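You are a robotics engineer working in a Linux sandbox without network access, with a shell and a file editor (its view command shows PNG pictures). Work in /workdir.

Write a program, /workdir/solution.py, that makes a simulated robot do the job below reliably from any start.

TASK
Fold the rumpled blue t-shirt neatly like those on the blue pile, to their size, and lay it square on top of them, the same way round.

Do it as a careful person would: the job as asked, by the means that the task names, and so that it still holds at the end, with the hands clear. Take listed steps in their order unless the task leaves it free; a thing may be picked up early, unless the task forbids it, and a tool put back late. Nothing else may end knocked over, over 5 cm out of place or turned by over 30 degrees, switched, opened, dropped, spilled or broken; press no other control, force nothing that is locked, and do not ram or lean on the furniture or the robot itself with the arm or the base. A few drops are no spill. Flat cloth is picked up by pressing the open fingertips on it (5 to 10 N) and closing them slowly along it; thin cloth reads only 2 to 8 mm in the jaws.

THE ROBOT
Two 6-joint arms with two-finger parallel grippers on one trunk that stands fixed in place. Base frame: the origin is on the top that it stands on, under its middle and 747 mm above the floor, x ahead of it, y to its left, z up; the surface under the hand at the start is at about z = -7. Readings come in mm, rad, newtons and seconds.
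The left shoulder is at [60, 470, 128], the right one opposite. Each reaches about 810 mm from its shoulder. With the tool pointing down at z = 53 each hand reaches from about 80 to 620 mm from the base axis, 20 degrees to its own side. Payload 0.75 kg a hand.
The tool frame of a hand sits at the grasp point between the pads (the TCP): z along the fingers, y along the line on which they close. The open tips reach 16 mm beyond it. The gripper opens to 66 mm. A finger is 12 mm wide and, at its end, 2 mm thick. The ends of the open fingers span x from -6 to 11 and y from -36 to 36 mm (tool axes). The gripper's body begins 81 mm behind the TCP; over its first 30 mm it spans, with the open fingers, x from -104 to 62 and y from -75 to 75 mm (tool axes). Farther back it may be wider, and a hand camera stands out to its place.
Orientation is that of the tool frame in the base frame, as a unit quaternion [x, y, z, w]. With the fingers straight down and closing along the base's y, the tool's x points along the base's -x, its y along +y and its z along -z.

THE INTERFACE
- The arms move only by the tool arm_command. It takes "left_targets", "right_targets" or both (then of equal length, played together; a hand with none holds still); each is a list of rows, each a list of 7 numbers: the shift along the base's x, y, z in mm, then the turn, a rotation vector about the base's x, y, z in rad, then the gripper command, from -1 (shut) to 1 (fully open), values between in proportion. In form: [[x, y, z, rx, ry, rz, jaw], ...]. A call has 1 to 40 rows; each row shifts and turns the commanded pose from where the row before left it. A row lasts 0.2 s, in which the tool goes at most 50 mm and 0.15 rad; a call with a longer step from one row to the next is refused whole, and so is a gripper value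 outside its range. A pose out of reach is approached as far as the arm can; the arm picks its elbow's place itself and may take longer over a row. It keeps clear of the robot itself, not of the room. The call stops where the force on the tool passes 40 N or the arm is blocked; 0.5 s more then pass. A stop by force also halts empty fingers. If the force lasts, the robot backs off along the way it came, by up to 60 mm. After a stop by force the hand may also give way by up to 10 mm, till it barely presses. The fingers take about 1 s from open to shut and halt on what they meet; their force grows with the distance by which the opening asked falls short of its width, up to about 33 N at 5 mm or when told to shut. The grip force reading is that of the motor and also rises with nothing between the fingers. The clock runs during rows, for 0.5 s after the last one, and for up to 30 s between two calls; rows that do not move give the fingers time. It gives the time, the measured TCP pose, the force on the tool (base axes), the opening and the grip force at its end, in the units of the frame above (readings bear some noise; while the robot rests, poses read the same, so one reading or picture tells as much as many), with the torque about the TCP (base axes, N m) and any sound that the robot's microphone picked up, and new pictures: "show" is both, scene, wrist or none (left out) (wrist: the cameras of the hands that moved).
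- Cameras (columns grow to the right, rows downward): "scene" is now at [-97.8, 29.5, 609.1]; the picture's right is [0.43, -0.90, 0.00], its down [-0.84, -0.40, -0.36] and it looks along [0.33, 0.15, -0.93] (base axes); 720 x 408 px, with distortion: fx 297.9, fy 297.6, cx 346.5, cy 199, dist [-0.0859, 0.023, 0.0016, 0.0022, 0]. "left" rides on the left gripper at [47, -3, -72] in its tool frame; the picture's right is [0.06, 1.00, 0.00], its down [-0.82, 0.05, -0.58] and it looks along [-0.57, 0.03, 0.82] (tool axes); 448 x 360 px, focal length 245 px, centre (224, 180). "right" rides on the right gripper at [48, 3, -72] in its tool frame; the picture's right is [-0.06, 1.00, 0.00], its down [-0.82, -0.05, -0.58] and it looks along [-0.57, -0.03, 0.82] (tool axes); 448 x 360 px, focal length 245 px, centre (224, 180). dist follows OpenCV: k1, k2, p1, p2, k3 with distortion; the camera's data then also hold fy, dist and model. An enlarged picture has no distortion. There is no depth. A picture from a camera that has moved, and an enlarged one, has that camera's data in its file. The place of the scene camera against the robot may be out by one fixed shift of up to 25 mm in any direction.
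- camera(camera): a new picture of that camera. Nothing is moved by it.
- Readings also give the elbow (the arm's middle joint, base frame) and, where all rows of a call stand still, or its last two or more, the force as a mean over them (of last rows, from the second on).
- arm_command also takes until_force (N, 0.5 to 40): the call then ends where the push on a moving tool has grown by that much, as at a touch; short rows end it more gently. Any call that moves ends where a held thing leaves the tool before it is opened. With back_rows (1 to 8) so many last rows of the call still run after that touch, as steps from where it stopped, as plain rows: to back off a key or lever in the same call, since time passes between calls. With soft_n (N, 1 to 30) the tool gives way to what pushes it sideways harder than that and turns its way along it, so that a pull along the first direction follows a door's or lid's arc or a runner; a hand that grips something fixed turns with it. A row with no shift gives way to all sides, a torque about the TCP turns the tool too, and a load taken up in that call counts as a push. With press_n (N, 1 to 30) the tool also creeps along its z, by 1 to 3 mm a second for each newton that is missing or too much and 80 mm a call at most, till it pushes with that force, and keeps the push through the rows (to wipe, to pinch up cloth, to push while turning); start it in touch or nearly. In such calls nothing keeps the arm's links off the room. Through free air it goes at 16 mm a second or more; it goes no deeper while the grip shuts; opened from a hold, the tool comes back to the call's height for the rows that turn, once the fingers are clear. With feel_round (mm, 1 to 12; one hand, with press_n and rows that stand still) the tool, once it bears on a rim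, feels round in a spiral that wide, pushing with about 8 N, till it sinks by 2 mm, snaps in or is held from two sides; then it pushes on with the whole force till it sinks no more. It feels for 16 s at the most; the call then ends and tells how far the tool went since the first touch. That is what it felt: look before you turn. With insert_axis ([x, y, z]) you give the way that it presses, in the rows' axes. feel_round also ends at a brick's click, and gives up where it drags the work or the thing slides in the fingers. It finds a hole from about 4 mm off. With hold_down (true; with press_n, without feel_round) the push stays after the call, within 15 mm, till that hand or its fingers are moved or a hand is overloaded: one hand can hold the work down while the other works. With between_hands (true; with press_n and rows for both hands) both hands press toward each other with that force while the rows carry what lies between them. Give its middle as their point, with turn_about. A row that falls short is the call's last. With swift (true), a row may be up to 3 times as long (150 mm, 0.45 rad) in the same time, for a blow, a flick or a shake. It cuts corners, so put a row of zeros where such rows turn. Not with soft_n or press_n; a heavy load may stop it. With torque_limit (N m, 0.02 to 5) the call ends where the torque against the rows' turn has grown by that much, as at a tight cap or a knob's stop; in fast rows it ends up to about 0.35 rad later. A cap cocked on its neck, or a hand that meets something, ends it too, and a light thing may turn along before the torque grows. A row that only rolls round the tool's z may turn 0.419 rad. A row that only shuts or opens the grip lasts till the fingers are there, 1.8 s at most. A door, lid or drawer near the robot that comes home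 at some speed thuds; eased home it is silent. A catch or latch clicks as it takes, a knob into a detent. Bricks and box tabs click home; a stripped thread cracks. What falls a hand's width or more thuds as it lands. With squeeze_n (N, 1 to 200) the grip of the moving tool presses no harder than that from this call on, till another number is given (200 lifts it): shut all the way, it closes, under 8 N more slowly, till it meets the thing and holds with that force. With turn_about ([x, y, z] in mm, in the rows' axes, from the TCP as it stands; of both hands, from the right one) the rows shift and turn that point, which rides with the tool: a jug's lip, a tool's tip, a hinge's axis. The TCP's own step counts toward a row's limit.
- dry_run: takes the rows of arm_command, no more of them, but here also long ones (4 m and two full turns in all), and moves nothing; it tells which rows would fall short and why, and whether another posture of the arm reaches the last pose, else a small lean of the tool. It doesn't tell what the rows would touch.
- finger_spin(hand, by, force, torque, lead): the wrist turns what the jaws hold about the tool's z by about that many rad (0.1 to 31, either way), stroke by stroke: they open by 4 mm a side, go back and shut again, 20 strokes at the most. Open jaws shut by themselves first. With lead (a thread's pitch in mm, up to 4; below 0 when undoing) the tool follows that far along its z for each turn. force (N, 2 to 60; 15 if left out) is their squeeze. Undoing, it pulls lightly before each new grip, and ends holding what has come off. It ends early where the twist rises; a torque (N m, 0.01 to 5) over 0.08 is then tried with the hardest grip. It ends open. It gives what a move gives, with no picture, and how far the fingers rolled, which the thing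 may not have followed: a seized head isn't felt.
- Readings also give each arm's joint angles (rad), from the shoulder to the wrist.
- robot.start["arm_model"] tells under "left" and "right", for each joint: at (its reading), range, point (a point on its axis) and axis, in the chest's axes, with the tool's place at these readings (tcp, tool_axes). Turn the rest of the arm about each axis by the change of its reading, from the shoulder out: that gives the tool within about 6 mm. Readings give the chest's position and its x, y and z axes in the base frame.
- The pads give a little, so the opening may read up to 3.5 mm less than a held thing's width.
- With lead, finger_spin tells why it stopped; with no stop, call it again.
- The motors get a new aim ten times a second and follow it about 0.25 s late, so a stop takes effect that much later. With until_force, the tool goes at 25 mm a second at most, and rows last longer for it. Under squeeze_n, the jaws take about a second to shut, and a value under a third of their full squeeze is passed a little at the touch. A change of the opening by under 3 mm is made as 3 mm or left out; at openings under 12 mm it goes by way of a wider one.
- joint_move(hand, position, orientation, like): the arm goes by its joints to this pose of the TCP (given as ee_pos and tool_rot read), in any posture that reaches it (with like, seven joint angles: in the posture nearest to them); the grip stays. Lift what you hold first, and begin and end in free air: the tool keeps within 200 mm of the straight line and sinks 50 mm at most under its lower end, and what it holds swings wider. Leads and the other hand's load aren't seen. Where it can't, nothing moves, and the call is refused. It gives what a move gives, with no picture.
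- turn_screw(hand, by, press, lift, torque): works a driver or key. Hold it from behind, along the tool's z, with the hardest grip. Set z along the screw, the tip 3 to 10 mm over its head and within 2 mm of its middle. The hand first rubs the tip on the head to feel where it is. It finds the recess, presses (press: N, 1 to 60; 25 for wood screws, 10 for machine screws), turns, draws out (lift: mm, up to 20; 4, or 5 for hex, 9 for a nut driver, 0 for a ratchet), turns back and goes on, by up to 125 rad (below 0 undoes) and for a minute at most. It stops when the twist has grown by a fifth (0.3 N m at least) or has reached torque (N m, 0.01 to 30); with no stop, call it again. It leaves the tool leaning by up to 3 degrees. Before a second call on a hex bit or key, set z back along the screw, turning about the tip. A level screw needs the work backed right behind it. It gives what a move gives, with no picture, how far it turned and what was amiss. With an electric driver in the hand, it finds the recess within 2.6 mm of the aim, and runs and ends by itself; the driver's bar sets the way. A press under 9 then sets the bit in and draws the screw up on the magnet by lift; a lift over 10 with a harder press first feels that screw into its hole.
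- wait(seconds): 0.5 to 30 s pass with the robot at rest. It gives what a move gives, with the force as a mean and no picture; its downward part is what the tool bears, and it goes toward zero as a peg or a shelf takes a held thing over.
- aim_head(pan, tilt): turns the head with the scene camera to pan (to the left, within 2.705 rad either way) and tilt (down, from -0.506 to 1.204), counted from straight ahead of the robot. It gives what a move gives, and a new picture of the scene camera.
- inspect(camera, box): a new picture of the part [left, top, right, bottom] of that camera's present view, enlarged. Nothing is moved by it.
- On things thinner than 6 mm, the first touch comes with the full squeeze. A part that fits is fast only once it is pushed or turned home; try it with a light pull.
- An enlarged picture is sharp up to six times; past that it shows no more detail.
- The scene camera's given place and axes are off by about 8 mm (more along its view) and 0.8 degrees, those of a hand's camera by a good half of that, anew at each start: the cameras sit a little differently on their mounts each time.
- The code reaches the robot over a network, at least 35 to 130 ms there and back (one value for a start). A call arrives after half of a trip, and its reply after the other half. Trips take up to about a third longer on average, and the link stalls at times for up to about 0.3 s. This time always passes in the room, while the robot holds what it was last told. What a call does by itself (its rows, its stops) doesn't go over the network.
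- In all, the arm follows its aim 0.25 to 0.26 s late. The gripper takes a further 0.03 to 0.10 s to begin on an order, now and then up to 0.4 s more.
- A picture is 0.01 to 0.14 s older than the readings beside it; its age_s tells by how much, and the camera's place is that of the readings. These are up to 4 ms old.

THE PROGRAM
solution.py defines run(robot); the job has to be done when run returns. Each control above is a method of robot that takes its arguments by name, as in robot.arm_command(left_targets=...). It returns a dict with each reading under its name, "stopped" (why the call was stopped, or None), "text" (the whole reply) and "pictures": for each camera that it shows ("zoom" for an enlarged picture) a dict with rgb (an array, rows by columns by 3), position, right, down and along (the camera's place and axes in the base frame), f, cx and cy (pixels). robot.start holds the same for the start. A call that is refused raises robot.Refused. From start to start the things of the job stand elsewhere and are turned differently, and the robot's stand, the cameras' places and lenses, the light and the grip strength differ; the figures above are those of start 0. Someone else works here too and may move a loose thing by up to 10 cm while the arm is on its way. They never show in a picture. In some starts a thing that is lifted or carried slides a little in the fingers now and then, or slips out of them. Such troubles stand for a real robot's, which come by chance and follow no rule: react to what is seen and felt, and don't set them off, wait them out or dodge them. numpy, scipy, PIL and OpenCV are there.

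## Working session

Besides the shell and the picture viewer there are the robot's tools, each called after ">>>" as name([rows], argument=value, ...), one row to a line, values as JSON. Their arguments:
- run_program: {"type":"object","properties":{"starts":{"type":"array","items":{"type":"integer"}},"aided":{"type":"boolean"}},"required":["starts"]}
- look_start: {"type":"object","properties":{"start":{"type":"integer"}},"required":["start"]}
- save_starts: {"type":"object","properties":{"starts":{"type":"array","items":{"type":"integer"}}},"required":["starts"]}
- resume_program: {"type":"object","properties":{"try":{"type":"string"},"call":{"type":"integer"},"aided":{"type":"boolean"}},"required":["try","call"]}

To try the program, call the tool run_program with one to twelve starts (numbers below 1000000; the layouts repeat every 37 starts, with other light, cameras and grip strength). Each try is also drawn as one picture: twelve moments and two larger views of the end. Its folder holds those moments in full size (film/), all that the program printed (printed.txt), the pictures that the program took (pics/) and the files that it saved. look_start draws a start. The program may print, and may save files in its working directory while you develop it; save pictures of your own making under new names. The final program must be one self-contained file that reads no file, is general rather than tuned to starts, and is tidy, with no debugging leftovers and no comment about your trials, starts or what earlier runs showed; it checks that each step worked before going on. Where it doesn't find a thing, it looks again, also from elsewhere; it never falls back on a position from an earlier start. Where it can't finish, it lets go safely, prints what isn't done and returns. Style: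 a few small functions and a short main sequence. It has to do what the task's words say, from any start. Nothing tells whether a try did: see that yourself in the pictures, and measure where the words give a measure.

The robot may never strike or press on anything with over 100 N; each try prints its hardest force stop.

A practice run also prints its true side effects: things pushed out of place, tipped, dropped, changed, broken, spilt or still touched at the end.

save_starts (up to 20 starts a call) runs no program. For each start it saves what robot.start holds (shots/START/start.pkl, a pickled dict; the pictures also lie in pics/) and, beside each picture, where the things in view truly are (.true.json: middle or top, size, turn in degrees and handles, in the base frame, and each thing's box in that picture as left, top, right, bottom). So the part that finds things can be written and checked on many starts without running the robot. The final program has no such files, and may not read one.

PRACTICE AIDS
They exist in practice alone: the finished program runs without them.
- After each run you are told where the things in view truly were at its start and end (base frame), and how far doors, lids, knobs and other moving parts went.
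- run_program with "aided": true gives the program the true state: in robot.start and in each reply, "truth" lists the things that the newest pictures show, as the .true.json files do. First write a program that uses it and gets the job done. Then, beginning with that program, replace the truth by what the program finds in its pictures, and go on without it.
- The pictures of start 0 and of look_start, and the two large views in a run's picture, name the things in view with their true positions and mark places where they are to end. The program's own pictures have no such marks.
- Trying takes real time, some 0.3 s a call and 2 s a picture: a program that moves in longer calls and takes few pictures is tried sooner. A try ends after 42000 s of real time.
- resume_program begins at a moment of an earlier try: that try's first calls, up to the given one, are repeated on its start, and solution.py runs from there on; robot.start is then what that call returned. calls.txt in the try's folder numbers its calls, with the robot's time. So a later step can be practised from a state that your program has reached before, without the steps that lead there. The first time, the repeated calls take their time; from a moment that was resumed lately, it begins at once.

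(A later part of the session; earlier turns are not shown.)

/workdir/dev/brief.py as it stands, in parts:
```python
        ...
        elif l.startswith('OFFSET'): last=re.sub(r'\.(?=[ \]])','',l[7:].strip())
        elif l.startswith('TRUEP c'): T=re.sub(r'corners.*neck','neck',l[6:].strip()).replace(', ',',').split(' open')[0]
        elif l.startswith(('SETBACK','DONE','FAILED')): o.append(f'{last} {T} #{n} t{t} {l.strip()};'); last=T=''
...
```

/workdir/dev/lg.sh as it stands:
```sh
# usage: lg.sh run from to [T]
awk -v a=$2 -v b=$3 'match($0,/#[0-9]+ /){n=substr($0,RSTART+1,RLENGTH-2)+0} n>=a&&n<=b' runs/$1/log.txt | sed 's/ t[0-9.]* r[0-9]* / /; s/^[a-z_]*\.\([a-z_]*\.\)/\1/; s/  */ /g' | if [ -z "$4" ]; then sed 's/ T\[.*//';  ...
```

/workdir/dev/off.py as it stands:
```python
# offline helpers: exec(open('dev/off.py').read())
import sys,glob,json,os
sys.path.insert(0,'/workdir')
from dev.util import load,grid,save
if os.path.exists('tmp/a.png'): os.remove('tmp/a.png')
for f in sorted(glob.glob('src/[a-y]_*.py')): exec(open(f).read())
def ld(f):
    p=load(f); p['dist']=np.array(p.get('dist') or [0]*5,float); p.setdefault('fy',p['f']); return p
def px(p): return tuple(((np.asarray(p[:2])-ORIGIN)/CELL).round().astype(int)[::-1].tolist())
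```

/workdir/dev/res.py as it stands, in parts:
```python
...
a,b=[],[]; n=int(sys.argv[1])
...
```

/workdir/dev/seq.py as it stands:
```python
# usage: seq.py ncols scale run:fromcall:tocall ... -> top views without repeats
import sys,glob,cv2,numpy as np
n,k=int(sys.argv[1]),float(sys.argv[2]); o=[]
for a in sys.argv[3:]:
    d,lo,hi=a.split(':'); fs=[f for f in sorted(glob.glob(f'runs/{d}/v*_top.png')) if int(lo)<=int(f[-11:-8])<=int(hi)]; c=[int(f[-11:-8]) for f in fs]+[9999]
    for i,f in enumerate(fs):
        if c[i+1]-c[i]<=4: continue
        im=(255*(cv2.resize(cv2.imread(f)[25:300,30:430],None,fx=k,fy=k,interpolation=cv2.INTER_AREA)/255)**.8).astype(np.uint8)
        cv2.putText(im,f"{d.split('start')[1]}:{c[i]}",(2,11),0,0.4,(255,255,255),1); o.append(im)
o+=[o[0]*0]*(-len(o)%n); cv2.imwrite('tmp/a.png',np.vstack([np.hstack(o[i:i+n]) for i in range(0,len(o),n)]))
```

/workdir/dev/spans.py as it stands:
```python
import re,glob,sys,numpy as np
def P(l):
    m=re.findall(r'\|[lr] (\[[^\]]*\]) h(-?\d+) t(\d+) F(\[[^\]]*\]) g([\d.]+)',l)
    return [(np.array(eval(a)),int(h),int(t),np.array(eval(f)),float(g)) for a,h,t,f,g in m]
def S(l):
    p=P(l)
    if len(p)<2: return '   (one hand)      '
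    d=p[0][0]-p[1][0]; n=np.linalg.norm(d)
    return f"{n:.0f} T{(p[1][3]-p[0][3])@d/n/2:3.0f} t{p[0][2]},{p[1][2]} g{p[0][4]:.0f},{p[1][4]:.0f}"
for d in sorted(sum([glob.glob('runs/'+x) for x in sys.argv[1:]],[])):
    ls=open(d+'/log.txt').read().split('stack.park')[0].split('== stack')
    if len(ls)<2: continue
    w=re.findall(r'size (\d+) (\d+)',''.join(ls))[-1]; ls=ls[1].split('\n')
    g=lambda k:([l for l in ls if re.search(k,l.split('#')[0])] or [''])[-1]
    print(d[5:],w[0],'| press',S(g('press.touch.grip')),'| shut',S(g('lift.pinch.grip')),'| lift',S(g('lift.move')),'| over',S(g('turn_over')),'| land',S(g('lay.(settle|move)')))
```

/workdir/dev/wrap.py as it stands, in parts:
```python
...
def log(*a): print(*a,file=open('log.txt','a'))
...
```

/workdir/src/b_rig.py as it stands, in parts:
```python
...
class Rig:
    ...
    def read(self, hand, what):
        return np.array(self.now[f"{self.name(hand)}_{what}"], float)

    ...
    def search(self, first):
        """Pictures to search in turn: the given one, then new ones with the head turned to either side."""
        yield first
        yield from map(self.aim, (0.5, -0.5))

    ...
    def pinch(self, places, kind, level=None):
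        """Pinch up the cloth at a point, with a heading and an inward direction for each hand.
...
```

View /workdir/tmp/a.png

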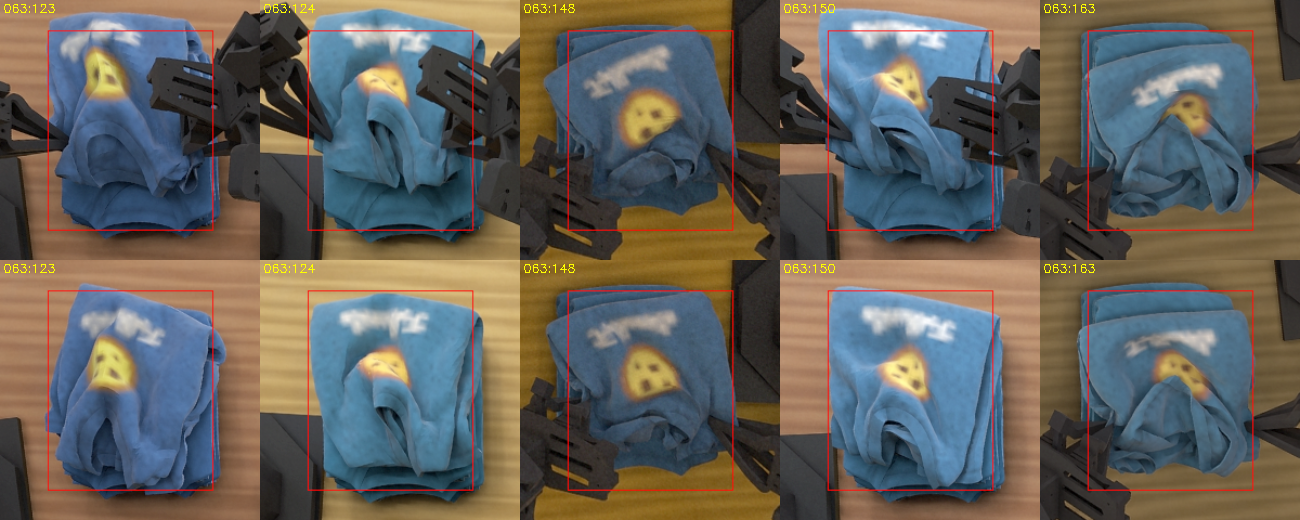

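```bash
cd /workdir && for s in 124 150 163 148; do echo == $s; sed -n '/== stack/,/lift.move/p' runs/063_start$s/log.txt | grep -E 'pinch\.|lift.move|touch' | grep -v press.move | grep -v settle | sed 's/ t[0-9.]* r[0-9]* / /; s/^[a-z_]*\.\([a-z_]*\.\)/\1/; s/  */ /g; s/ T\[.*//' | awk '!(/touch/ && prev ~ /touch/) {print} {prev=$0}' ; done; cat dev/w.py; ls runs/063_start124/*_w[lr].png
```

```text
== 124
touch.grip #106 |l [372,-63,1] h-84 t23 F[1,2,8] g47.0 |r [190,-75,-2] h-85 t9 F[-1,0,11] g47.5
pinch.shift #110 |l [373,-59,-4] h-83 t23 F[18,-11,9] g0.0 |r [202,-74,0] h-84 t9 F[-6,-8,12] g3.1
pinch.grip #111 |l [373,-59,-4] h-83 t23 F[17,-12,7] g0.0 |r [202,-74,0] h-84 t9 F[-7,-8,13] g3.1
pinch.shift #112 |l [352,-59,37] h-84 t21 F[0,2,-5] g13.9 |r [205,-79,49] h-84 t8 F[0,1,-7] g14.2
touch.grip #115 |l [363,-64,5] h-85 t23 F[1,-2,4] g56.2 |r [197,-74,-3] h-85 t9 F[0,-1,12] g56.4
pinch.shift #119 |l [354,-65,0] h-84 t24 F[11,-12,11] g1.9 |r [215,-72,0] h-85 t9 F[-3,-9,15] g6.7
pinch.grip #120 |l [354,-65,0] h-84 t24 F[11,-12,11] g1.9 |r [215,-72,0] h-85 t9 F[-3,-10,14] g6.7
pinch.shift #121 |l [343,-60,38] h-84 t22 F[-1,2,-4] g13.9
touch.grip #123 |l [356,-67,20] h-85 t24 F[2,-4,4] g66.0
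pinch.shift #128 |l [339,-72,4] h-85 t25 F[5,-9,11] g5.5
pinch.grip #129 |l [339,-72,4] h-85 t25 F[6,-9,11] g5.5
pinch.shift #130 |l [334,-63,6] h-85 t23 F[-2,2,-3] g5.5 |r [212,-81,8] h-85 t8 F[1,1,-6] g6.5
lift.move #133 |l [242,69,260] h3 t32 F[2,-5,1] g5.3 |r [243,-34,256] h2 t25 F[-5,-9,-6] g6.2
== 150
touch.grip #108 |l [338,-90,-3] h-92 t23 F[4,-4,12] g47.6 |r [162,-83,-3] h-83 t9 F[1,0,15] g48.3
pinch.shift #112 |l [323,-92,-2] h-92 t24 F[9,-14,10] g3.0 |r [177,-84,0] h-83 t9 F[-3,-5,9] g6.2
pinch.grip #113 |l [323,-92,-2] h-92 t24 F[8,-14,10] g3.0 |r [178,-84,0] h-83 t9 F[-3,-5,10] g6.2
pinch.shift #114 |l [320,-86,36] h-92 t22 F[-3,3,-6] g13.8
touch.grip #116 |l [327,-90,3] h-92 t23 F[7,-13,0] g56.4
pinch.shift #121 |l [312,-97,0] h-92 t25 F[9,-15,11] g3.9
pinch.grip #122 |l [312,-97,0] h-92 t25 F[10,-14,11] g3.9
pinch.shift #123 |l [308,-88,37] h-92 t22 F[-2,3,-6] g14.0
touch.grip #125 |l [320,-94,18] h-92 t24 F[-2,3,2] g65.5
pinch.shift #131 |l [302,-100,-2] h-92 t25 F[-1,0,10] g7.4
pinch.grip #132 |l [302,-100,-2] h-92 t25 F[-3,4,9] g7.4
pinch.shift #133 |l [300,-90,2] h-92 t22 F[-1,1,-4] g6.7 |r [178,-93,15] h-82 t9 F[-1,1,-7] g6.0
lift.move #136 |l [249,70,256] h-3 t31 F[3,-10,3] g6.4 |r [236,-30,249] h-4 t25 F[-5,-8,-6] g5.8
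== 163
touch.grip #183 |l [184,-111,1] h-95 t24 F[0,-4,9] g47.9 |r [379,-122,-2] h-147 t11 F[-3,-3,18] g47.9
pinch.shift #187 |l [198,-113,3] h-95 t24 F[-5,13,12] g4.9 |r [365,-118,-1] h-146 t11 F[10,8,10] g3.0
pinch.grip #188 |l [198,-113,3] h-95 t24 F[-5,14,11] g4.9 |r [365,-118,-1] h-146 t11 F[10,8,9] g3.0
pinch.shift #189 |r [357,-124,50] h-146 t8 F[0,0,-4] g14.1
touch.grip #191 |r [371,-119,9] h-147 t8 F[1,1,4] g55.5
pinch.shift #195 |r [361,-114,-1] h-147 t9 F[6,4,12] g5.3
pinch.grip #196 |r [361,-114,-1] h-147 t9 F[6,3,11] g5.3
pinch.shift #197 |l [199,-104,5] h-95 t21 F[-2,3,-2] g4.9 |r [349,-125,7] h-147 t6 F[2,2,-6] g4.6
lift.move #200 |l [250,88,264] h174 t34 F[-8,8,-8] g4.6 |r [238,-40,252] h173 t24 F[6,10,4] g4.2
== 148
touch.grip #122 |l [198,-76,0] h-90 t23 F[-1,6,13] g48.5 |r [382,-73,-3] h-143 t8 F[4,4,11] g48.0
pinch.shift #126 |l [214,-77,2] h-90 t24 F[-5,13,11] g4.5 |r [367,-69,0] h-143 t9 F[8,9,11] g2.5
pinch.grip #127 |l [214,-78,2] h-90 t24 F[-4,13,10] g4.5 |r [367,-69,0] h-143 t9 F[9,10,11] g2.5
pinch.shift #128 |l [214,-68,39] h-91 t20 F[0,-5,-3] g14.5 |r [361,-77,47] h-143 t6 F[1,0,-5] g13.5
touch.grip #130 |l [211,-79,16] h-89 t25 F[1,-2,5] g56.0 |r [376,-69,11] h-143 t6 F[1,2,4] g55.5
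pinch.shift #135 |l [229,-82,2] h-89 t26 F[-2,6,10] g7.5 |r [362,-63,-2] h-143 t7 F[8,9,14] g3.8
pinch.grip #136 |l [229,-82,2] h-89 t26 F[-2,6,11] g7.5 |r [362,-63,-2] h-143 t7 F[8,11,15] g3.8
pinch.shift #137 |r [356,-74,39] h-143 t5 F[1,0,-5] g13.8
touch.grip #139 |r [368,-69,13] h-143 t5 F[0,1,4] g66.0
pinch.shift #144 |r [353,-62,-1] h-143 t6 F[7,10,14] g5.0
pinch.grip #145 |r [353,-62,-1] h-143 t7 F[8,12,14] g5.0
pinch.shift #146 |l [227,-74,5] h-90 t23 F[-2,2,-4] g7.2 |r [347,-73,3] h-143 t4 F[0,0,-5] g4.8
lift.move #149 |l [237,71,252] h-177 t33 F[-8,8,-7] g7.0 |r [250,-29,236] h-178 t24 F[6,12,3] g4.5
# wrist pictures of a run: w.py run scale [from to]
import sys,glob,os
sys.path.insert(0,'/workdir')
from dev.util import *
s=float(sys.argv[2]); sl=slice(*map(int,sys.argv[3:5])) if len(sys.argv)>3 else slice(None)
rows=[[cv2.resize((255*(cv2.imread(f)[:,:,::-1]/255)**.75).astype(np.uint8),None,fx=s,fy=s,interpolation=cv2.INTER_AREA) for f in sorted(glob.glob(f'runs/{sys.argv[1]}/v*_w{h}.png'))[sl]] for h in 'lr']
save('tmp/a.png',grid(rows[0]+rows[1],len(rows[0])))
runs/063_start124/v108_wl.png
runs/063_start124/v109_wr.png
runs/063_start124/v117_wl.png
runs/063_start124/v118_wr.png
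runs/063_start124/v126_wl.png
runs/063_start124/v127_wr.png
runs/063_start124/v131_wl.png
runs/063_start124/v132_wr.png
```

```bash
cd /workdir && python3 dev/w.py 063_start124 0.75; cp tmp/a.png tmp/b.png; python3 dev/w.py 063_start150 0.75; python3 -c "
import cv2,numpy as np
cv2.imwrite('tmp/a.png',np.vstack([cv2.imread('tmp/b.png'),cv2.imread('tmp/a.png')]))"
```

```text
(no output)
```

View /workdir/tmp/a.png

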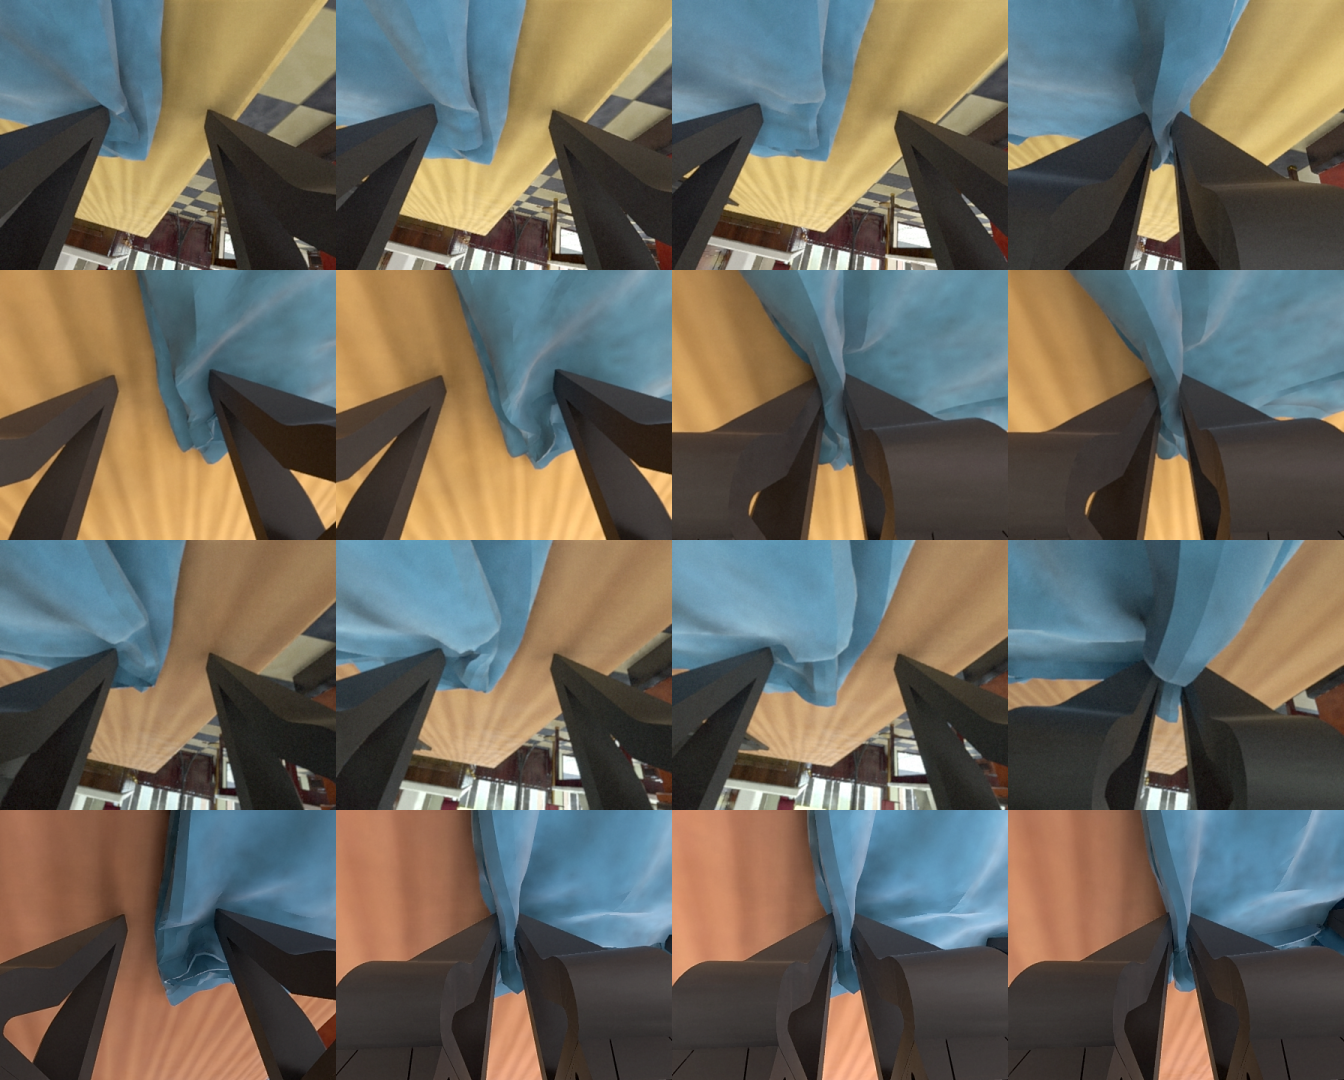

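```bash
cd /workdir; cat dev/end.py; sed -n '/^def stack/,$p' dev/v6/e_fold.py; ls runs | grep -E '^0(3[1-4]|45)' | paste -s
```

```text
# usage: end.py px run...  -> per run: before fold 2, strip, packet, pile (with the pile's rectangle), rectified with mounting error
exec(open('dev/off.py').read())
import pickle
ims=[]; n=int(sys.argv[1]); cols=sys.argv[2]
for d in sorted(sum([glob.glob('runs/'+a) for a in sys.argv[3:]],[])):
    if '== stack' not in open(d+'/log.txt').read(): continue
    st=pickle.load(open(d+'/state.pkl','rb')); P=st['pile']
    fs=sorted(glob.glob(d+'/pics/*_zoom.png'))
    for c in cols.split(','):
        cam=remounted(ld(fs[int(c)]),st['error']); cam.update({k:cam[k]*st['mirror'] for k in("position","right","down","along")})
        x,y,z,h=(*P['middle'],P['top']+18,165) if int(c)>-3 else (275,-80,12,165) if int(c)>-5 else (240,-140,4,240)
        t=np.linspace(h,-h,n); g=np.stack(np.meshgrid(x+t,y+t,indexing='ij'),-1)
        im=np.nan_to_num(sample(cam,at_height(g,z))); im=np.ascontiguousarray((255*(im/255)**.8).astype(np.uint8))
        if int(c)>-3:
            b=cv2.boxPoints((tuple(P['middle']),(229,189),P['collar']))
            cv2.polylines(im,[np.int32((h-(b-[x,y]))[:,::-1]*n/2/h)],True,(255,0,0),1)
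        cv2.putText(im,d[5:].replace('_start',':'),(3,12),0,0.4,(255,255,255),1); ims.append(im)
k=len(cols.split(','))
save('tmp/a.png',grid(ims,max(k,min(len(ims),1500//n)//k*k)))
def stack(rig, shirt):
    """Lift the folded shirt by its fold, let its collar down beside theirs and draw it over the pile."""
    pile = rig.pile = Pile(rig, rig.pile.top)
    swing = wrap(pile.collar - shirt.turn - 90)
    far, near = HANDS if swing > 0 else HANDS[::-1]
    grips = shirt.grips(rig, shirt.corners(1, far, 5))
    rig.pitch[near] = 35
    rig.pinch(grips, shirt.turn - 90, 9)
    half = length(grips[far][0] - grips[near][0]) / 2
    clear = (grips[L][0] + grips[R][0]) / 2 + shirt.place(0, -20)

    def stage(place, z, part=1, lean=0):
        heading = shirt.turn + part * swing
        points = {far: place + half * unit(heading), near: place - half * unit(heading)}
        return carried({h: (p, eased(h, p, heading)) for h, p in points.items()}, 0, pile.top + z, lean, pile.collar)

    def over(back, z, lean=0):
        return stage(pile.middle + [0, 6] + (back + 20 - pile.length / 2) * unit(pile.collar), z, 1, lean)
    rig.move(stage(clear, 90, 0), stage(clear, 200, 0), stage([220, 80], 245, 0.6), over(230, 235), step=30)
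    rig.move(over(230, 205), step=12)
    rig.move(over(230, np.array([168, 160])), step=15)
    rig.move(over(150, np.array([160, 152])), over(105, np.array([126, 120]), 15), over(68, 75, 30), step=20)
    rig.move(over(30, 30, 45), step=15)
    pile.offset(rig)
    rig.settle(over(0, 18, 45))
    rig.release(HANDS)
    rig.park()
031_start38	031_start40	031_start45	031_start58	032_start40	033_start37	033_start39	033_start41	033_start42	033_start43	033_start45	033_start58	033_start60	034_start37	034_start39	034_start41	034_start42	034_start43	034_start45	034_start58	034_start60	045_start39	045_start41	045_start42	045_start43	045_start45	045_start46	045_start58	045_start60
```

```bash
cd /workdir && python3 dev/end.py 200 -1 '031_*' '033_*' '034_*' '045_*' 2>&1 | tail -3; grep -h "FOLDED" runs/045_start{39,42,45,58}/log.txt | awk '{print $(NF-2),$(NF-1),$NF}' | paste -s
```

```text
size 303 433	size 244 407	size 172 425	size 171 429	size 178 214	size 304 436	size 256 425	size 179 432	size 173 435	size 191 217	size 250 437	size 245 357	size 154 416	size 159 423	size 171 223	size 289 432	size 232 376	size 163 424	size 162 425	size 174 215
```

View /workdir/tmp/a.png

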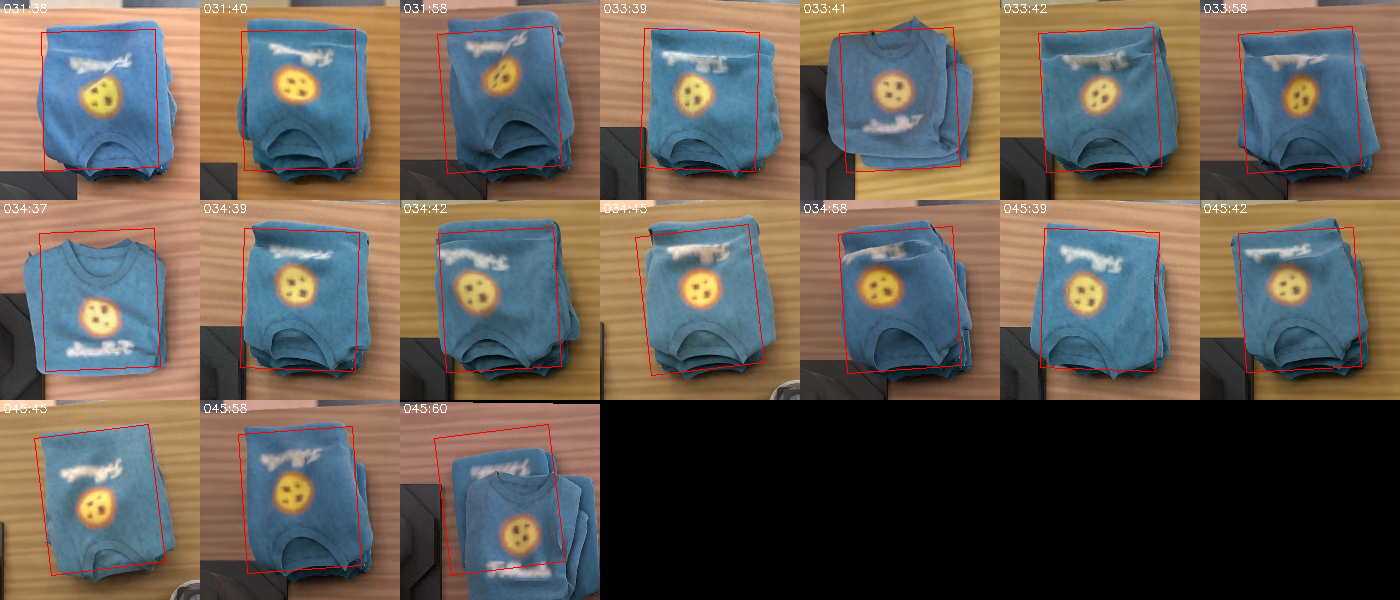

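```bash
cd /workdir && python3 dev/end.py 350 -1 '045_start39' 045_start42 045_start45 045_start58; cp tmp/a.png tmp/b.png; python3 dev/res.py 350 060_start113 060_start119 060_start122 059_start84;  python3 -c "
import cv2,numpy as np
cv2.imwrite('tmp/a.png',np.vstack([cv2.imread('tmp/b.png'),cv2.imread('tmp/a.png')]))"; for s in 39 42 45 58; do tail -4 runs/045_start$s/log.txt | cut -c1-700 | grep -v park; done; cat shots/0/pics/*scene*.true.json | head -c 1500
```

```text
stack.release.move #120 t246.2 r2306  |l [319,305,147] h88 t2 F[8,-4,2] g26.1 |r [304,135,118] h89 t34 F[10,18,1] g25.7  T[[103,121,45],[101,302,58],[149,190,70],[113,231,65],[79,260,57]]
OFFSET [  7. -23.]
TRUEPILE {'centre': [185.0, 232.0, 45.0], 'yaw': 88.0}
stack.release.move #119 t251.4 r2347  |l [330,343,143] h95 t2 F[8,-4,2] g25.7 |r [335,147,111] h94 t41 F[7,10,-2] g26.4  T[[133,154,59],[129,308,57],[180,194,67],[181,258,60],[111,224,58]]
OFFSET [ -8. -14.]
TRUEPILE {'centre': [203.0, 245.0, 43.0], 'yaw': 94.0}
PILE MOVED 120 stack.release.move [0. 0. 3. 0.]
OFFSET [29. -6.]
TRUEPILE {'centre': [179.0, 162.0, 45.0], 'yaw': 97.0}
stack.release.move #119 t249.7 r2521  |l [362,383,152] h95 t1 F[10,-2,3] g25.9 |r [351,200,102] h95 t62 F[6,11,-4] g26.3  T[[187,231,75],[170,353,60],[190,256,72],[190,292,61],[133,277,61]]
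OFFSET [  4. -11.]
TRUEPILE {'centre': [238.0, 298.0, 49.0], 'yaw': 93.0}
{"time_s": 0.0, "things": [{"name": "rumpled blue t-shirt", "centre": [189.0, 171.0, 18.0], "corners": [[110.0, 109.0, 24.0], [264.0, 58.0, 0.0], [249.0, 269.0, 0.0], [90.0, 232.0, -2.0]], "top_z": 66.0, "own_corners": [[205.0, 160.0, -6.0], [186.0, 224.0, -6.0], [173.0, 264.0, -2.0], [236.0, 83.0, -6.0]], "lies_open": 0.24, "neck": [217.0, 282.0, -6.0], "box": [291, 122, 406, 204]}, {"name": "folded blue t-shirt", "centre": [135.0, -229.0, 45.0], "size": [189.0, 229.0, 21.0], "yaw": -93.0, "tilt": 0, "foot_top_z": [34.0, 55.0], "box": [463, 197, 575, 330]}, {"name": "folded blue t-shirt", "centre": [148.0, -231.0, 23.0], "size": [189.0, 229.0, 21.0], "yaw": -92.0, "tilt": 0, "foot_top_z": [11.0, 36.0], "box": [461, 199, 491, 298]}, {"name": "folded blue t-shirt", "centre": [139.0, -227.0, 3.0], "size": [189.0, 229.0, 21.0], "yaw": -94.0, "tilt": 0, "foot_top_z": [-10.0, 15.0], "box": [452, 203, 533, 328]}]}
```

View /workdir/tmp/a.png

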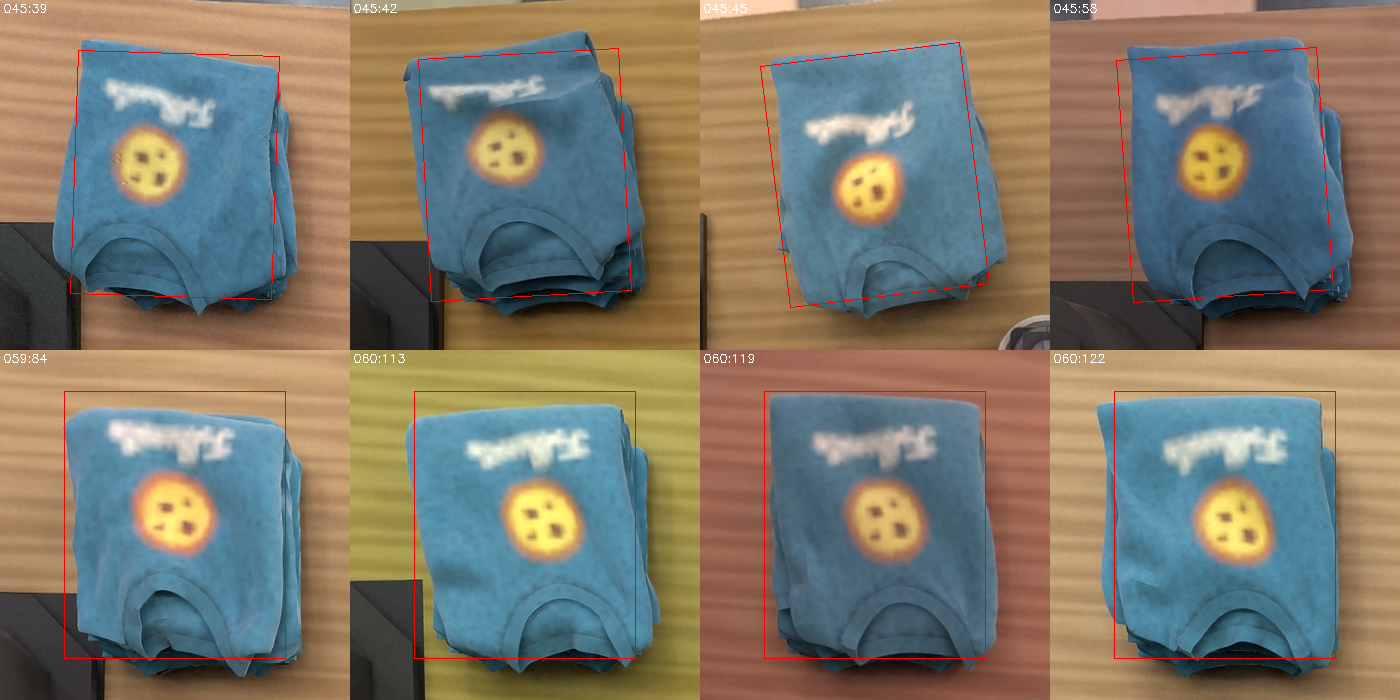

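```bash
cd /workdir; sed -n '/    def over_pile/,$p' dev/v13/e_fold.py; cat > dev/skew.py <<'EOF'
import re,glob,sys,numpy as np
exec(open('dev/spans.py').read().split('def S')[0])
u=lambda a:np.array([np.cos(np.radians(a)),np.sin(np.radians(a))])
for d in sorted(sum([glob.glob('runs/'+x) for x in sys.argv[1:]],[])):
    s=open(d+'/log.txt').read(); ls=s.split('stack.park')[0].split('== stack')
    if len(ls)<2 or 'TRUEP' not in ls[1]: continue
    m=re.findall(r'FOLDED turn (\S+) near,far,right,left \[(.*)\]',ls[0])[-1]; t=float(m[0]); b=np.array(m[1].split(),float); ls=ls[1].split('\n')
    col=float(re.search(r'pile \[.*\] (\S+)',s)[1])
    g=lambda k:([l for l in ls if re.search(k,l.split('#')[0])] or [''])[-1]
    p=P(g('lift.pinch.shift')); a=[q[0][:2]@u(t+90)-b[2] for q in p]
    i=[k for k,l in enumerate(ls) if l.startswith('OFFSET')][0]; q=P(ls[i-1]); h=P([l for l in ls if 'lay.move' in l][1])
    print(d[5:].replace('start',''),f"L at {p[0][0][:2]} along L {a[0]:.0f} R {a[1]:.0f} d {a[0]-a[1]:3.0f} | hang dz {h[0][0][2]-h[1][0][2]:3.0f} land dx {(q[0][0]-q[1][0])[:2]@u(col):3.0f} |",ls[i][7:25],re.sub(r'corners.*neck','neck',ls[i+1][6:]).split('mid')[0])
EOF
python3 dev/skew.py '059_*' '06[013]_*'
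```

```text
059_81 L at [225 -79] along L 69 R 57 d  12 | hang dz   0 land dx   5 | [-26.   6.  -2.] e LE {'centre': [121.0, -224.0, 50.0], 'yaw': -96.0}
059_84 L at [343 -92] along L 52 R 52 d  -0 | hang dz  -3 land dx  -3 | [-40. -12.   8.] e LE {'centre': [198.0, 261.0, 49.0], 'yaw': 90.0}
059_86 L at [ 246 -124] along L 60 R 55 d   5 | hang dz  -7 land dx   5 | [-38. -10.  20.] e LE {'centre': [153.0, 198.0, 44.0], 'yaw': 81.0}
059_88 L at [355 -93] along L 58 R 53 d   5 | hang dz   2 land dx   4 | [-37. -11.   2.] e LE {'centre': [256.0, 242.0, 46.0], 'yaw': 84.0}
059_91 L at [342 -89] along L 57 R 55 d   2 | hang dz  -1 land dx   1 | [-41.  -9.   0.] e LE {'centre': [208.0, 200.0, 48.0], 'yaw': 94.0}
059_96 L at [ 320 -120] along L 59 R 51 d   8 | hang dz -10 land dx   0 | [-40.  -9.   4.] e LE {'centre': [201.0, 167.0, 44.0], 'yaw': 89.0}
060_111 L at [231 -67] along L 70 R 64 d   6 | hang dz   4 land dx   3 | [-19.  39.  -6.] e c [-31, 14] neck [68, 19] 
060_113 L at [308 -99] along L 60 R 56 d   3 | hang dz  -1 land dx  -0 | [-35.  -6.  -2.] e c [-38, -6] neck [58, 4] 
060_116 L at [344 -93] along L 57 R 50 d   7 | hang dz   1 land dx  -1 | [-54.  24.   2.] e c [-53, 6] neck [37, 11] 
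060_119 L at [ 315 -132] along L 58 R 57 d   1 | hang dz   6 land dx   2 | [-26.  -7.   0.] e c [-37, 6] neck [63, 16] 
060_120 L at [231 -70] along L 68 R 60 d   8 | hang dz  10 land dx   1 | [-19.   9.  -2.] e c [-35, 11] neck [56, 30] 
060_122 L at [ 372 -149] along L 55 R 55 d  -0 | hang dz  -1 land dx   3 | [-24.  -5.  -2.] e c [-33, 2] neck [59, 4] 
060_126 L at [247 -56] along L 69 R 60 d   9 | hang dz   2 land dx   4 | [ -4.  44. -16.] e c [-23, 21] neck [60, 12] 
060_75 L at [339 -77] along L 56 R 54 d   2 | hang dz  -3 land dx  -0 | [-29.  -8.   2.] e c [-30, -2] neck [57, 1] 
060_86 L at [ 249 -125] along L 59 R 56 d   3 | hang dz  -3 land dx   2 | [-44. -35.  16.] e c [-43, -6] neck [31, -8] 
060_87 L at [324 -74] along L 59 R 54 d   4 | hang dz  -3 land dx   1 | [-44.  -8.   2.] e c [-35, 0] neck [56, 17] 
060_94 L at [313 -90] along L 64 R 59 d   6 | hang dz   4 land dx   0 | [-32.  -3.   2.] e c [-40, 3] neck [62, 15] 
061_111 L at [232 -61] along L 71 R 63 d   8 | hang dz -12 land dx -12 | [-13.  14.  -2.] e c [-28, 2] neck [63, 19] 
061_119 L at [ 321 -130] along L 58 R 57 d   2 | hang dz -12 land dx -13 | [-31.   3.  -6.] e c [-36, 11] neck [64, 12] 
061_86 L at [ 254 -126] along L 59 R 55 d   4 | hang dz -15 land dx -10 | [-35. -25.  22.] e c [-41, -1] neck [61, 13] 
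061_87 L at [312 -70] along L 62 R 55 d   7 | hang dz  -6 land dx -12 | [-36.  -9.  12.] e c [-38, 7] neck [23, 12] 
063_123 L at [ 235 -130] along L 59 R 54 d   5 | hang dz  -9 land dx -14 | [-29. -40.  16.] e c [-36, -1] neck [57, 1] 
063_124 L at [334 -63] along L 62 R 56 d   7 | hang dz  -7 land dx -11 | [-30.  -3.  -6.] e c [-35, 6] neck [39, 0] 
063_148 L at [227 -74] along L 62 R 63 d  -1 | hang dz -14 land dx  -9 | [ -1. -28.  22.] e c [-22, -7] neck [40, 15] 
063_150 L at [300 -90] along L 60 R 53 d   7 | hang dz -12 land dx -13 | [-36. -15.   0.] e c [-42, -7] neck [34, 5] 
063_163 L at [ 199 -104] along L 65 R 57 d   8 | hang dz -15 land dx -13 | [12.  6. 14.] embl c [-12, 3] neck [11, 13] 
```

```bash
cd /workdir && sed -n '/^class Packet/,$p' runs/060_start113/solution.py | sed '/DEV ONLY/,$d' | sed -n '/def stage/,$p'; bash dev/lg.sh 060_start113 118 141 | grep -v TRUEP | cut -c1-140
```

```text
    def stage(self, place, z, lean, span=None):
        """The hands part only a little in each move, so that the soft joints do not tear the shirt out of them."""
        span = span or min(self.width - 42, self.rig.span() + 7)
        out = self.grips(place, span)[R][0] - SHOULDER[R][:2]
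        place = place - out * max(1 - (838 - 0.39 * z) / length(out), 0)
        return {h: ([*point, z], heading, *(lean * unit(inward - heading)[::-1]))
                for h, (point, heading, inward) in self.grips(place, span).items()}

    def lift(self):
        """Pick it up, going toward its fold till it hangs free, and swing it into line with the pile."""
        self.rig.pitch = {L: 20, R: 0}
        self.rig.pinch(self.grips(self.place, self.width - 37), ALL_LAYERS)
        span = self.rig.span() - 8
        way = [self.stage(self.place - back * unit(self.facing), self.rig.table + z, lean, span)
               for back, z, lean in ((30, 80, 10), (70, 190, 15))]
        for _ in range(2):
            self.facing += self.swing / 2
            way.append(self.stage(FREE, self.pile.top + self.depth + 30, 25, span))
        self.rig.move(*way, step=30)

    def turn_over(self):
        """With the fingers leaning at each other, half a turn of both hands brings them round to the front."""
        way = []
        for part in (0, 1, 1, 1, 1):
            self.twist = {h: self.twist[h] - 45 * part * self.sense * OUT[h] for h in HANDS}
            way.append(self.stage(FREE, self.pile.top + self.depth + 30, 50, self.rig.span()))
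        self.rig.move(*way)
        if min(self.rig.read(h, "finger_gap") for h in HANDS) < 3.3:
            raise Setback("some layers slipped out of the fingers")

    def lay(self):
        """Set its fold down on the pile and lay the rest down from there, a little short of its place."""
        def above(back, z):
            place = self.place - back * turned([self.depth, -10], self.pile.collar)
            return self.stage(place, self.pile.top + z * self.depth, 45)
        self.place = self.pile.middle + ((self.depth - SHOULDERS) / 2 - 24) * unit(self.pile.collar)
        self.rig.move(above(1.0, 1.22), step=25)
        self.rig.move(above(1.0, 0.93), step=12)
        self.rig.move(above(0.7, 0.82), above(0.45, 0.63), above(0.22, 0.38), step=20)
        self.rig.settle(above(0, 0.14))

    def align(self):
        """Draw it into place by its lettering. It is only pulled, as pushing would crease it."""
        for part in (0.5, 0.7, 1):
            offset = self.pile.offset(self.rig, self.pile.view(self.rig, 24))
            if offset is None:
                raise Setback("the shirt did not come down flat on the pile")
            along, across, turn = offset - [(self.depth + SHOULDERS - self.pile.length) / 2, -2, 0]
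            turn = np.clip(0.3 * (across - turn), -9, 9)
            self.facing += turn
            self.place = self.place + max(-part * along, abs(turn) - 4) * unit(self.pile.collar)
            self.rig.settle(self.stage(self.place, self.pile.top + 26, 45))

    def let_go(self):
        """Slip the fingers out sideways."""
        self.rig.grip(HANDS, 32)
        self.rig.shift({h: [*(32 * unit(self.outward(h))), rise] for h, rise in zip(HANDS, (20, 30))}, step=12)
        self.rig.shift(dict.fromkeys(HANDS, [0, 0, 45]))

    def smooth(self, ahead, span, strokes):
        """Press it down on both sides, so far ahead of where it was held, and stroke it outward."""
        rig, place = self.rig, self.place + ahead * unit(self.pile.collar)
        rig.opening = dict.fromkeys(HANDS, 12)
        rig.move(self.stage(place, self.pile.top + 75, 38, span))
        rig.settle(self.stage(place, self.pile.top + 30, 38, span))
        rig.touch(HANDS, 12, 2)
        rig.play({h: [[*(way / 4 * unit(self.outward(h))), 0, 0, 0, 0]] * 4 for h, way in zip(HANDS, strokes)},
                 press_n=2, insert_axis=[0, 0, -1])
        rig.shift(dict.fromkeys(HANDS, [0, 0, 60]))


def stack(rig, shirt):
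    """Turn the folded shirt over and lay it square on the pile."""
    rig.pile = Pile(rig, rig.pile.top)
    packet = Packet(rig, shirt)
    packet.lift()
    packet.turn_over()
    packet.lay()
    packet.align()
    packet.let_go()
    packet.smooth(0, 90, (24, 18))
    packet.smooth(22, 116, (17, 16))
    rig.park()
    rig.pile.check(rig)


align.settle #119 |l [127,299,83] h179 t32 F[-5,-16,0] g7.8 |r [126,169,85] h179 t45 F[4,31,-3] g7.2
let_go.grip #120 |l [127,307,80] h178 t31 F[-1,0,1] g31.8 |r [125,163,78] h179 t43 F[2,12,-2] g32.1
let_go.shift #121 |l [125,340,95] h179 t31 F[0,-2,-6] g31.8 |r [125,132,107] h179 t43 F[1,12,-1] g32.1
let_go.shift #122 |l [124,340,139] h179 t31 F[0,-2,-7] g31.8 |r [126,128,145] h179 t42 F[0,0,-6] g32.1
smooth.move #123 |l [134,280,139] h179 t37 F[6,-2,4] g11.7 |r [129,186,159] h179 t42 F[-2,-16,-2] g12.0
smooth.settle #124 |l [130,276,93] h179 t34 F[2,1,5] g11.7 |r [128,191,96] h179 t40 F[0,3,5] g12.0
touch.grip #125 |l [130,276,88] h179 t34 F[1,1,6] g11.7 |r [128,192,91] h179 t40 F[0,3,4] g12.0
touch.grip #126 |l [130,276,86] h179 t34 F[2,1,5] g11.7 |r [128,192,88] h179 t40 F[1,4,4] g12.0
touch.grip #127 |l [130,276,82] h179 t34 F[2,1,6] g11.7 |r [128,192,85] h179 t40 F[-1,3,5] g12.0
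touch.grip #128 |l [129,276,80] h178 t33 F[0,0,6] g11.7 |r [128,193,83] h179 t40 F[0,4,5] g12.0
stack.smooth #129 |l [130,299,76] h179 t34 F[6,-6,0] g11.7 |r [127,178,78] h179 t41 F[2,18,7] g10.8
smooth.shift #130 |l [127,301,130] h179 t34 F[0,-3,-6] g11.7 |r [126,171,106] h179 t37 F[1,0,-5] g12.0
smooth.move #131 |l [110,294,137] h179 t35 F[-5,3,-3] g11.7 |r [108,177,134] h178 t40 F[0,0,-6] g12.0
smooth.settle #132 |l [109,288,96] h179 t33 F[1,0,5] g11.7 |r [107,176,109] h179 t42 F[0,11,2] g12.0
touch.grip #133 |l [108,289,92] h179 t33 F[1,-1,5] g11.7 |r [107,176,103] h179 t42 F[0,8,2] g12.0
touch.grip #134 |l [109,289,88] h179 t33 F[0,0,5] g11.7 |r [107,176,99] h179 t43 F[0,4,4] g12.0
touch.grip #135 |l [109,289,85] h179 t33 F[1,1,6] g11.7 |r [107,177,92] h179 t43 F[0,3,4] g12.0
touch.grip #136 |l [109,289,82] h179 t33 F[2,2,5] g11.7 |r [107,176,87] h179 t43 F[1,2,4] g12.0
touch.grip #137 |l [109,289,80] h179 t33 F[0,1,6] g11.7 |r [107,177,82] h179 t43 F[0,1,5] g12.0
touch.grip #138 |l [109,289,78] h179 t33 F[2,1,5] g11.7 |r [107,177,81] h179 t43 F[-1,-2,6] g12.0
stack.smooth #139 |l [109,304,74] h179 t33 F[5,-6,-1] g11.7 |r [106,165,78] h179 t44 F[1,16,7] g10.5
smooth.shift #140 |l [106,307,128] h179 t33 F[0,0,-6] g11.7 |r [105,157,106] h179 t40 F[1,0,-6] g12.0
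park.move #141 |l [299,477,242] h-46 t20 F[-6,-2,-5] g11.7 |r [298,-477,273] h45 t3 F[-7,1,-8] g12.0
OFFSET [7. 1. 8.] emblem 1.02 out 0.0
DONE
```

```bash
cd /workdir && bash dev/lg.sh 063_start163 64 74 | cut -c1-200; python3 dev/seq.py 6 0.6 063_start156:28:300 063_start123:28:110 063_start163:28:80
```

```text
release.grip #65 |r [426,-345,5] h90 t32 F[-8,0,14] g23.2
release.move #66 |r [452,-353,76] h90 t2 F[12,2,-1] g25.5
press.move #68 |r [261,-315,58] h-36 t1 F[0,0,3] g39.5
press.settle #69 |r [259,-314,4] h-36 t3 F[1,1,4] g39.5
touch.grip #70 |r [259,-314,-3] h-37 t3 F[-3,-1,20] g40.3
pinch.grip #71 stopped in row 1 (left hand): the force on the tool passed its limit at 62 N (th |r [258,-316,-3] h-37 t3 F[-2,-1,2] g35.7
pinch.shift #72 |r [257,-318,66] h-36 t1 F[1,1,-6] g14.4
press.settle #73 |r [261,-311,14] h-36 t18 F[0,1,6] g48.3
touch.grip #74 |r [262,-311,3] h-37 t18 F[2,0,5] g48.3
```

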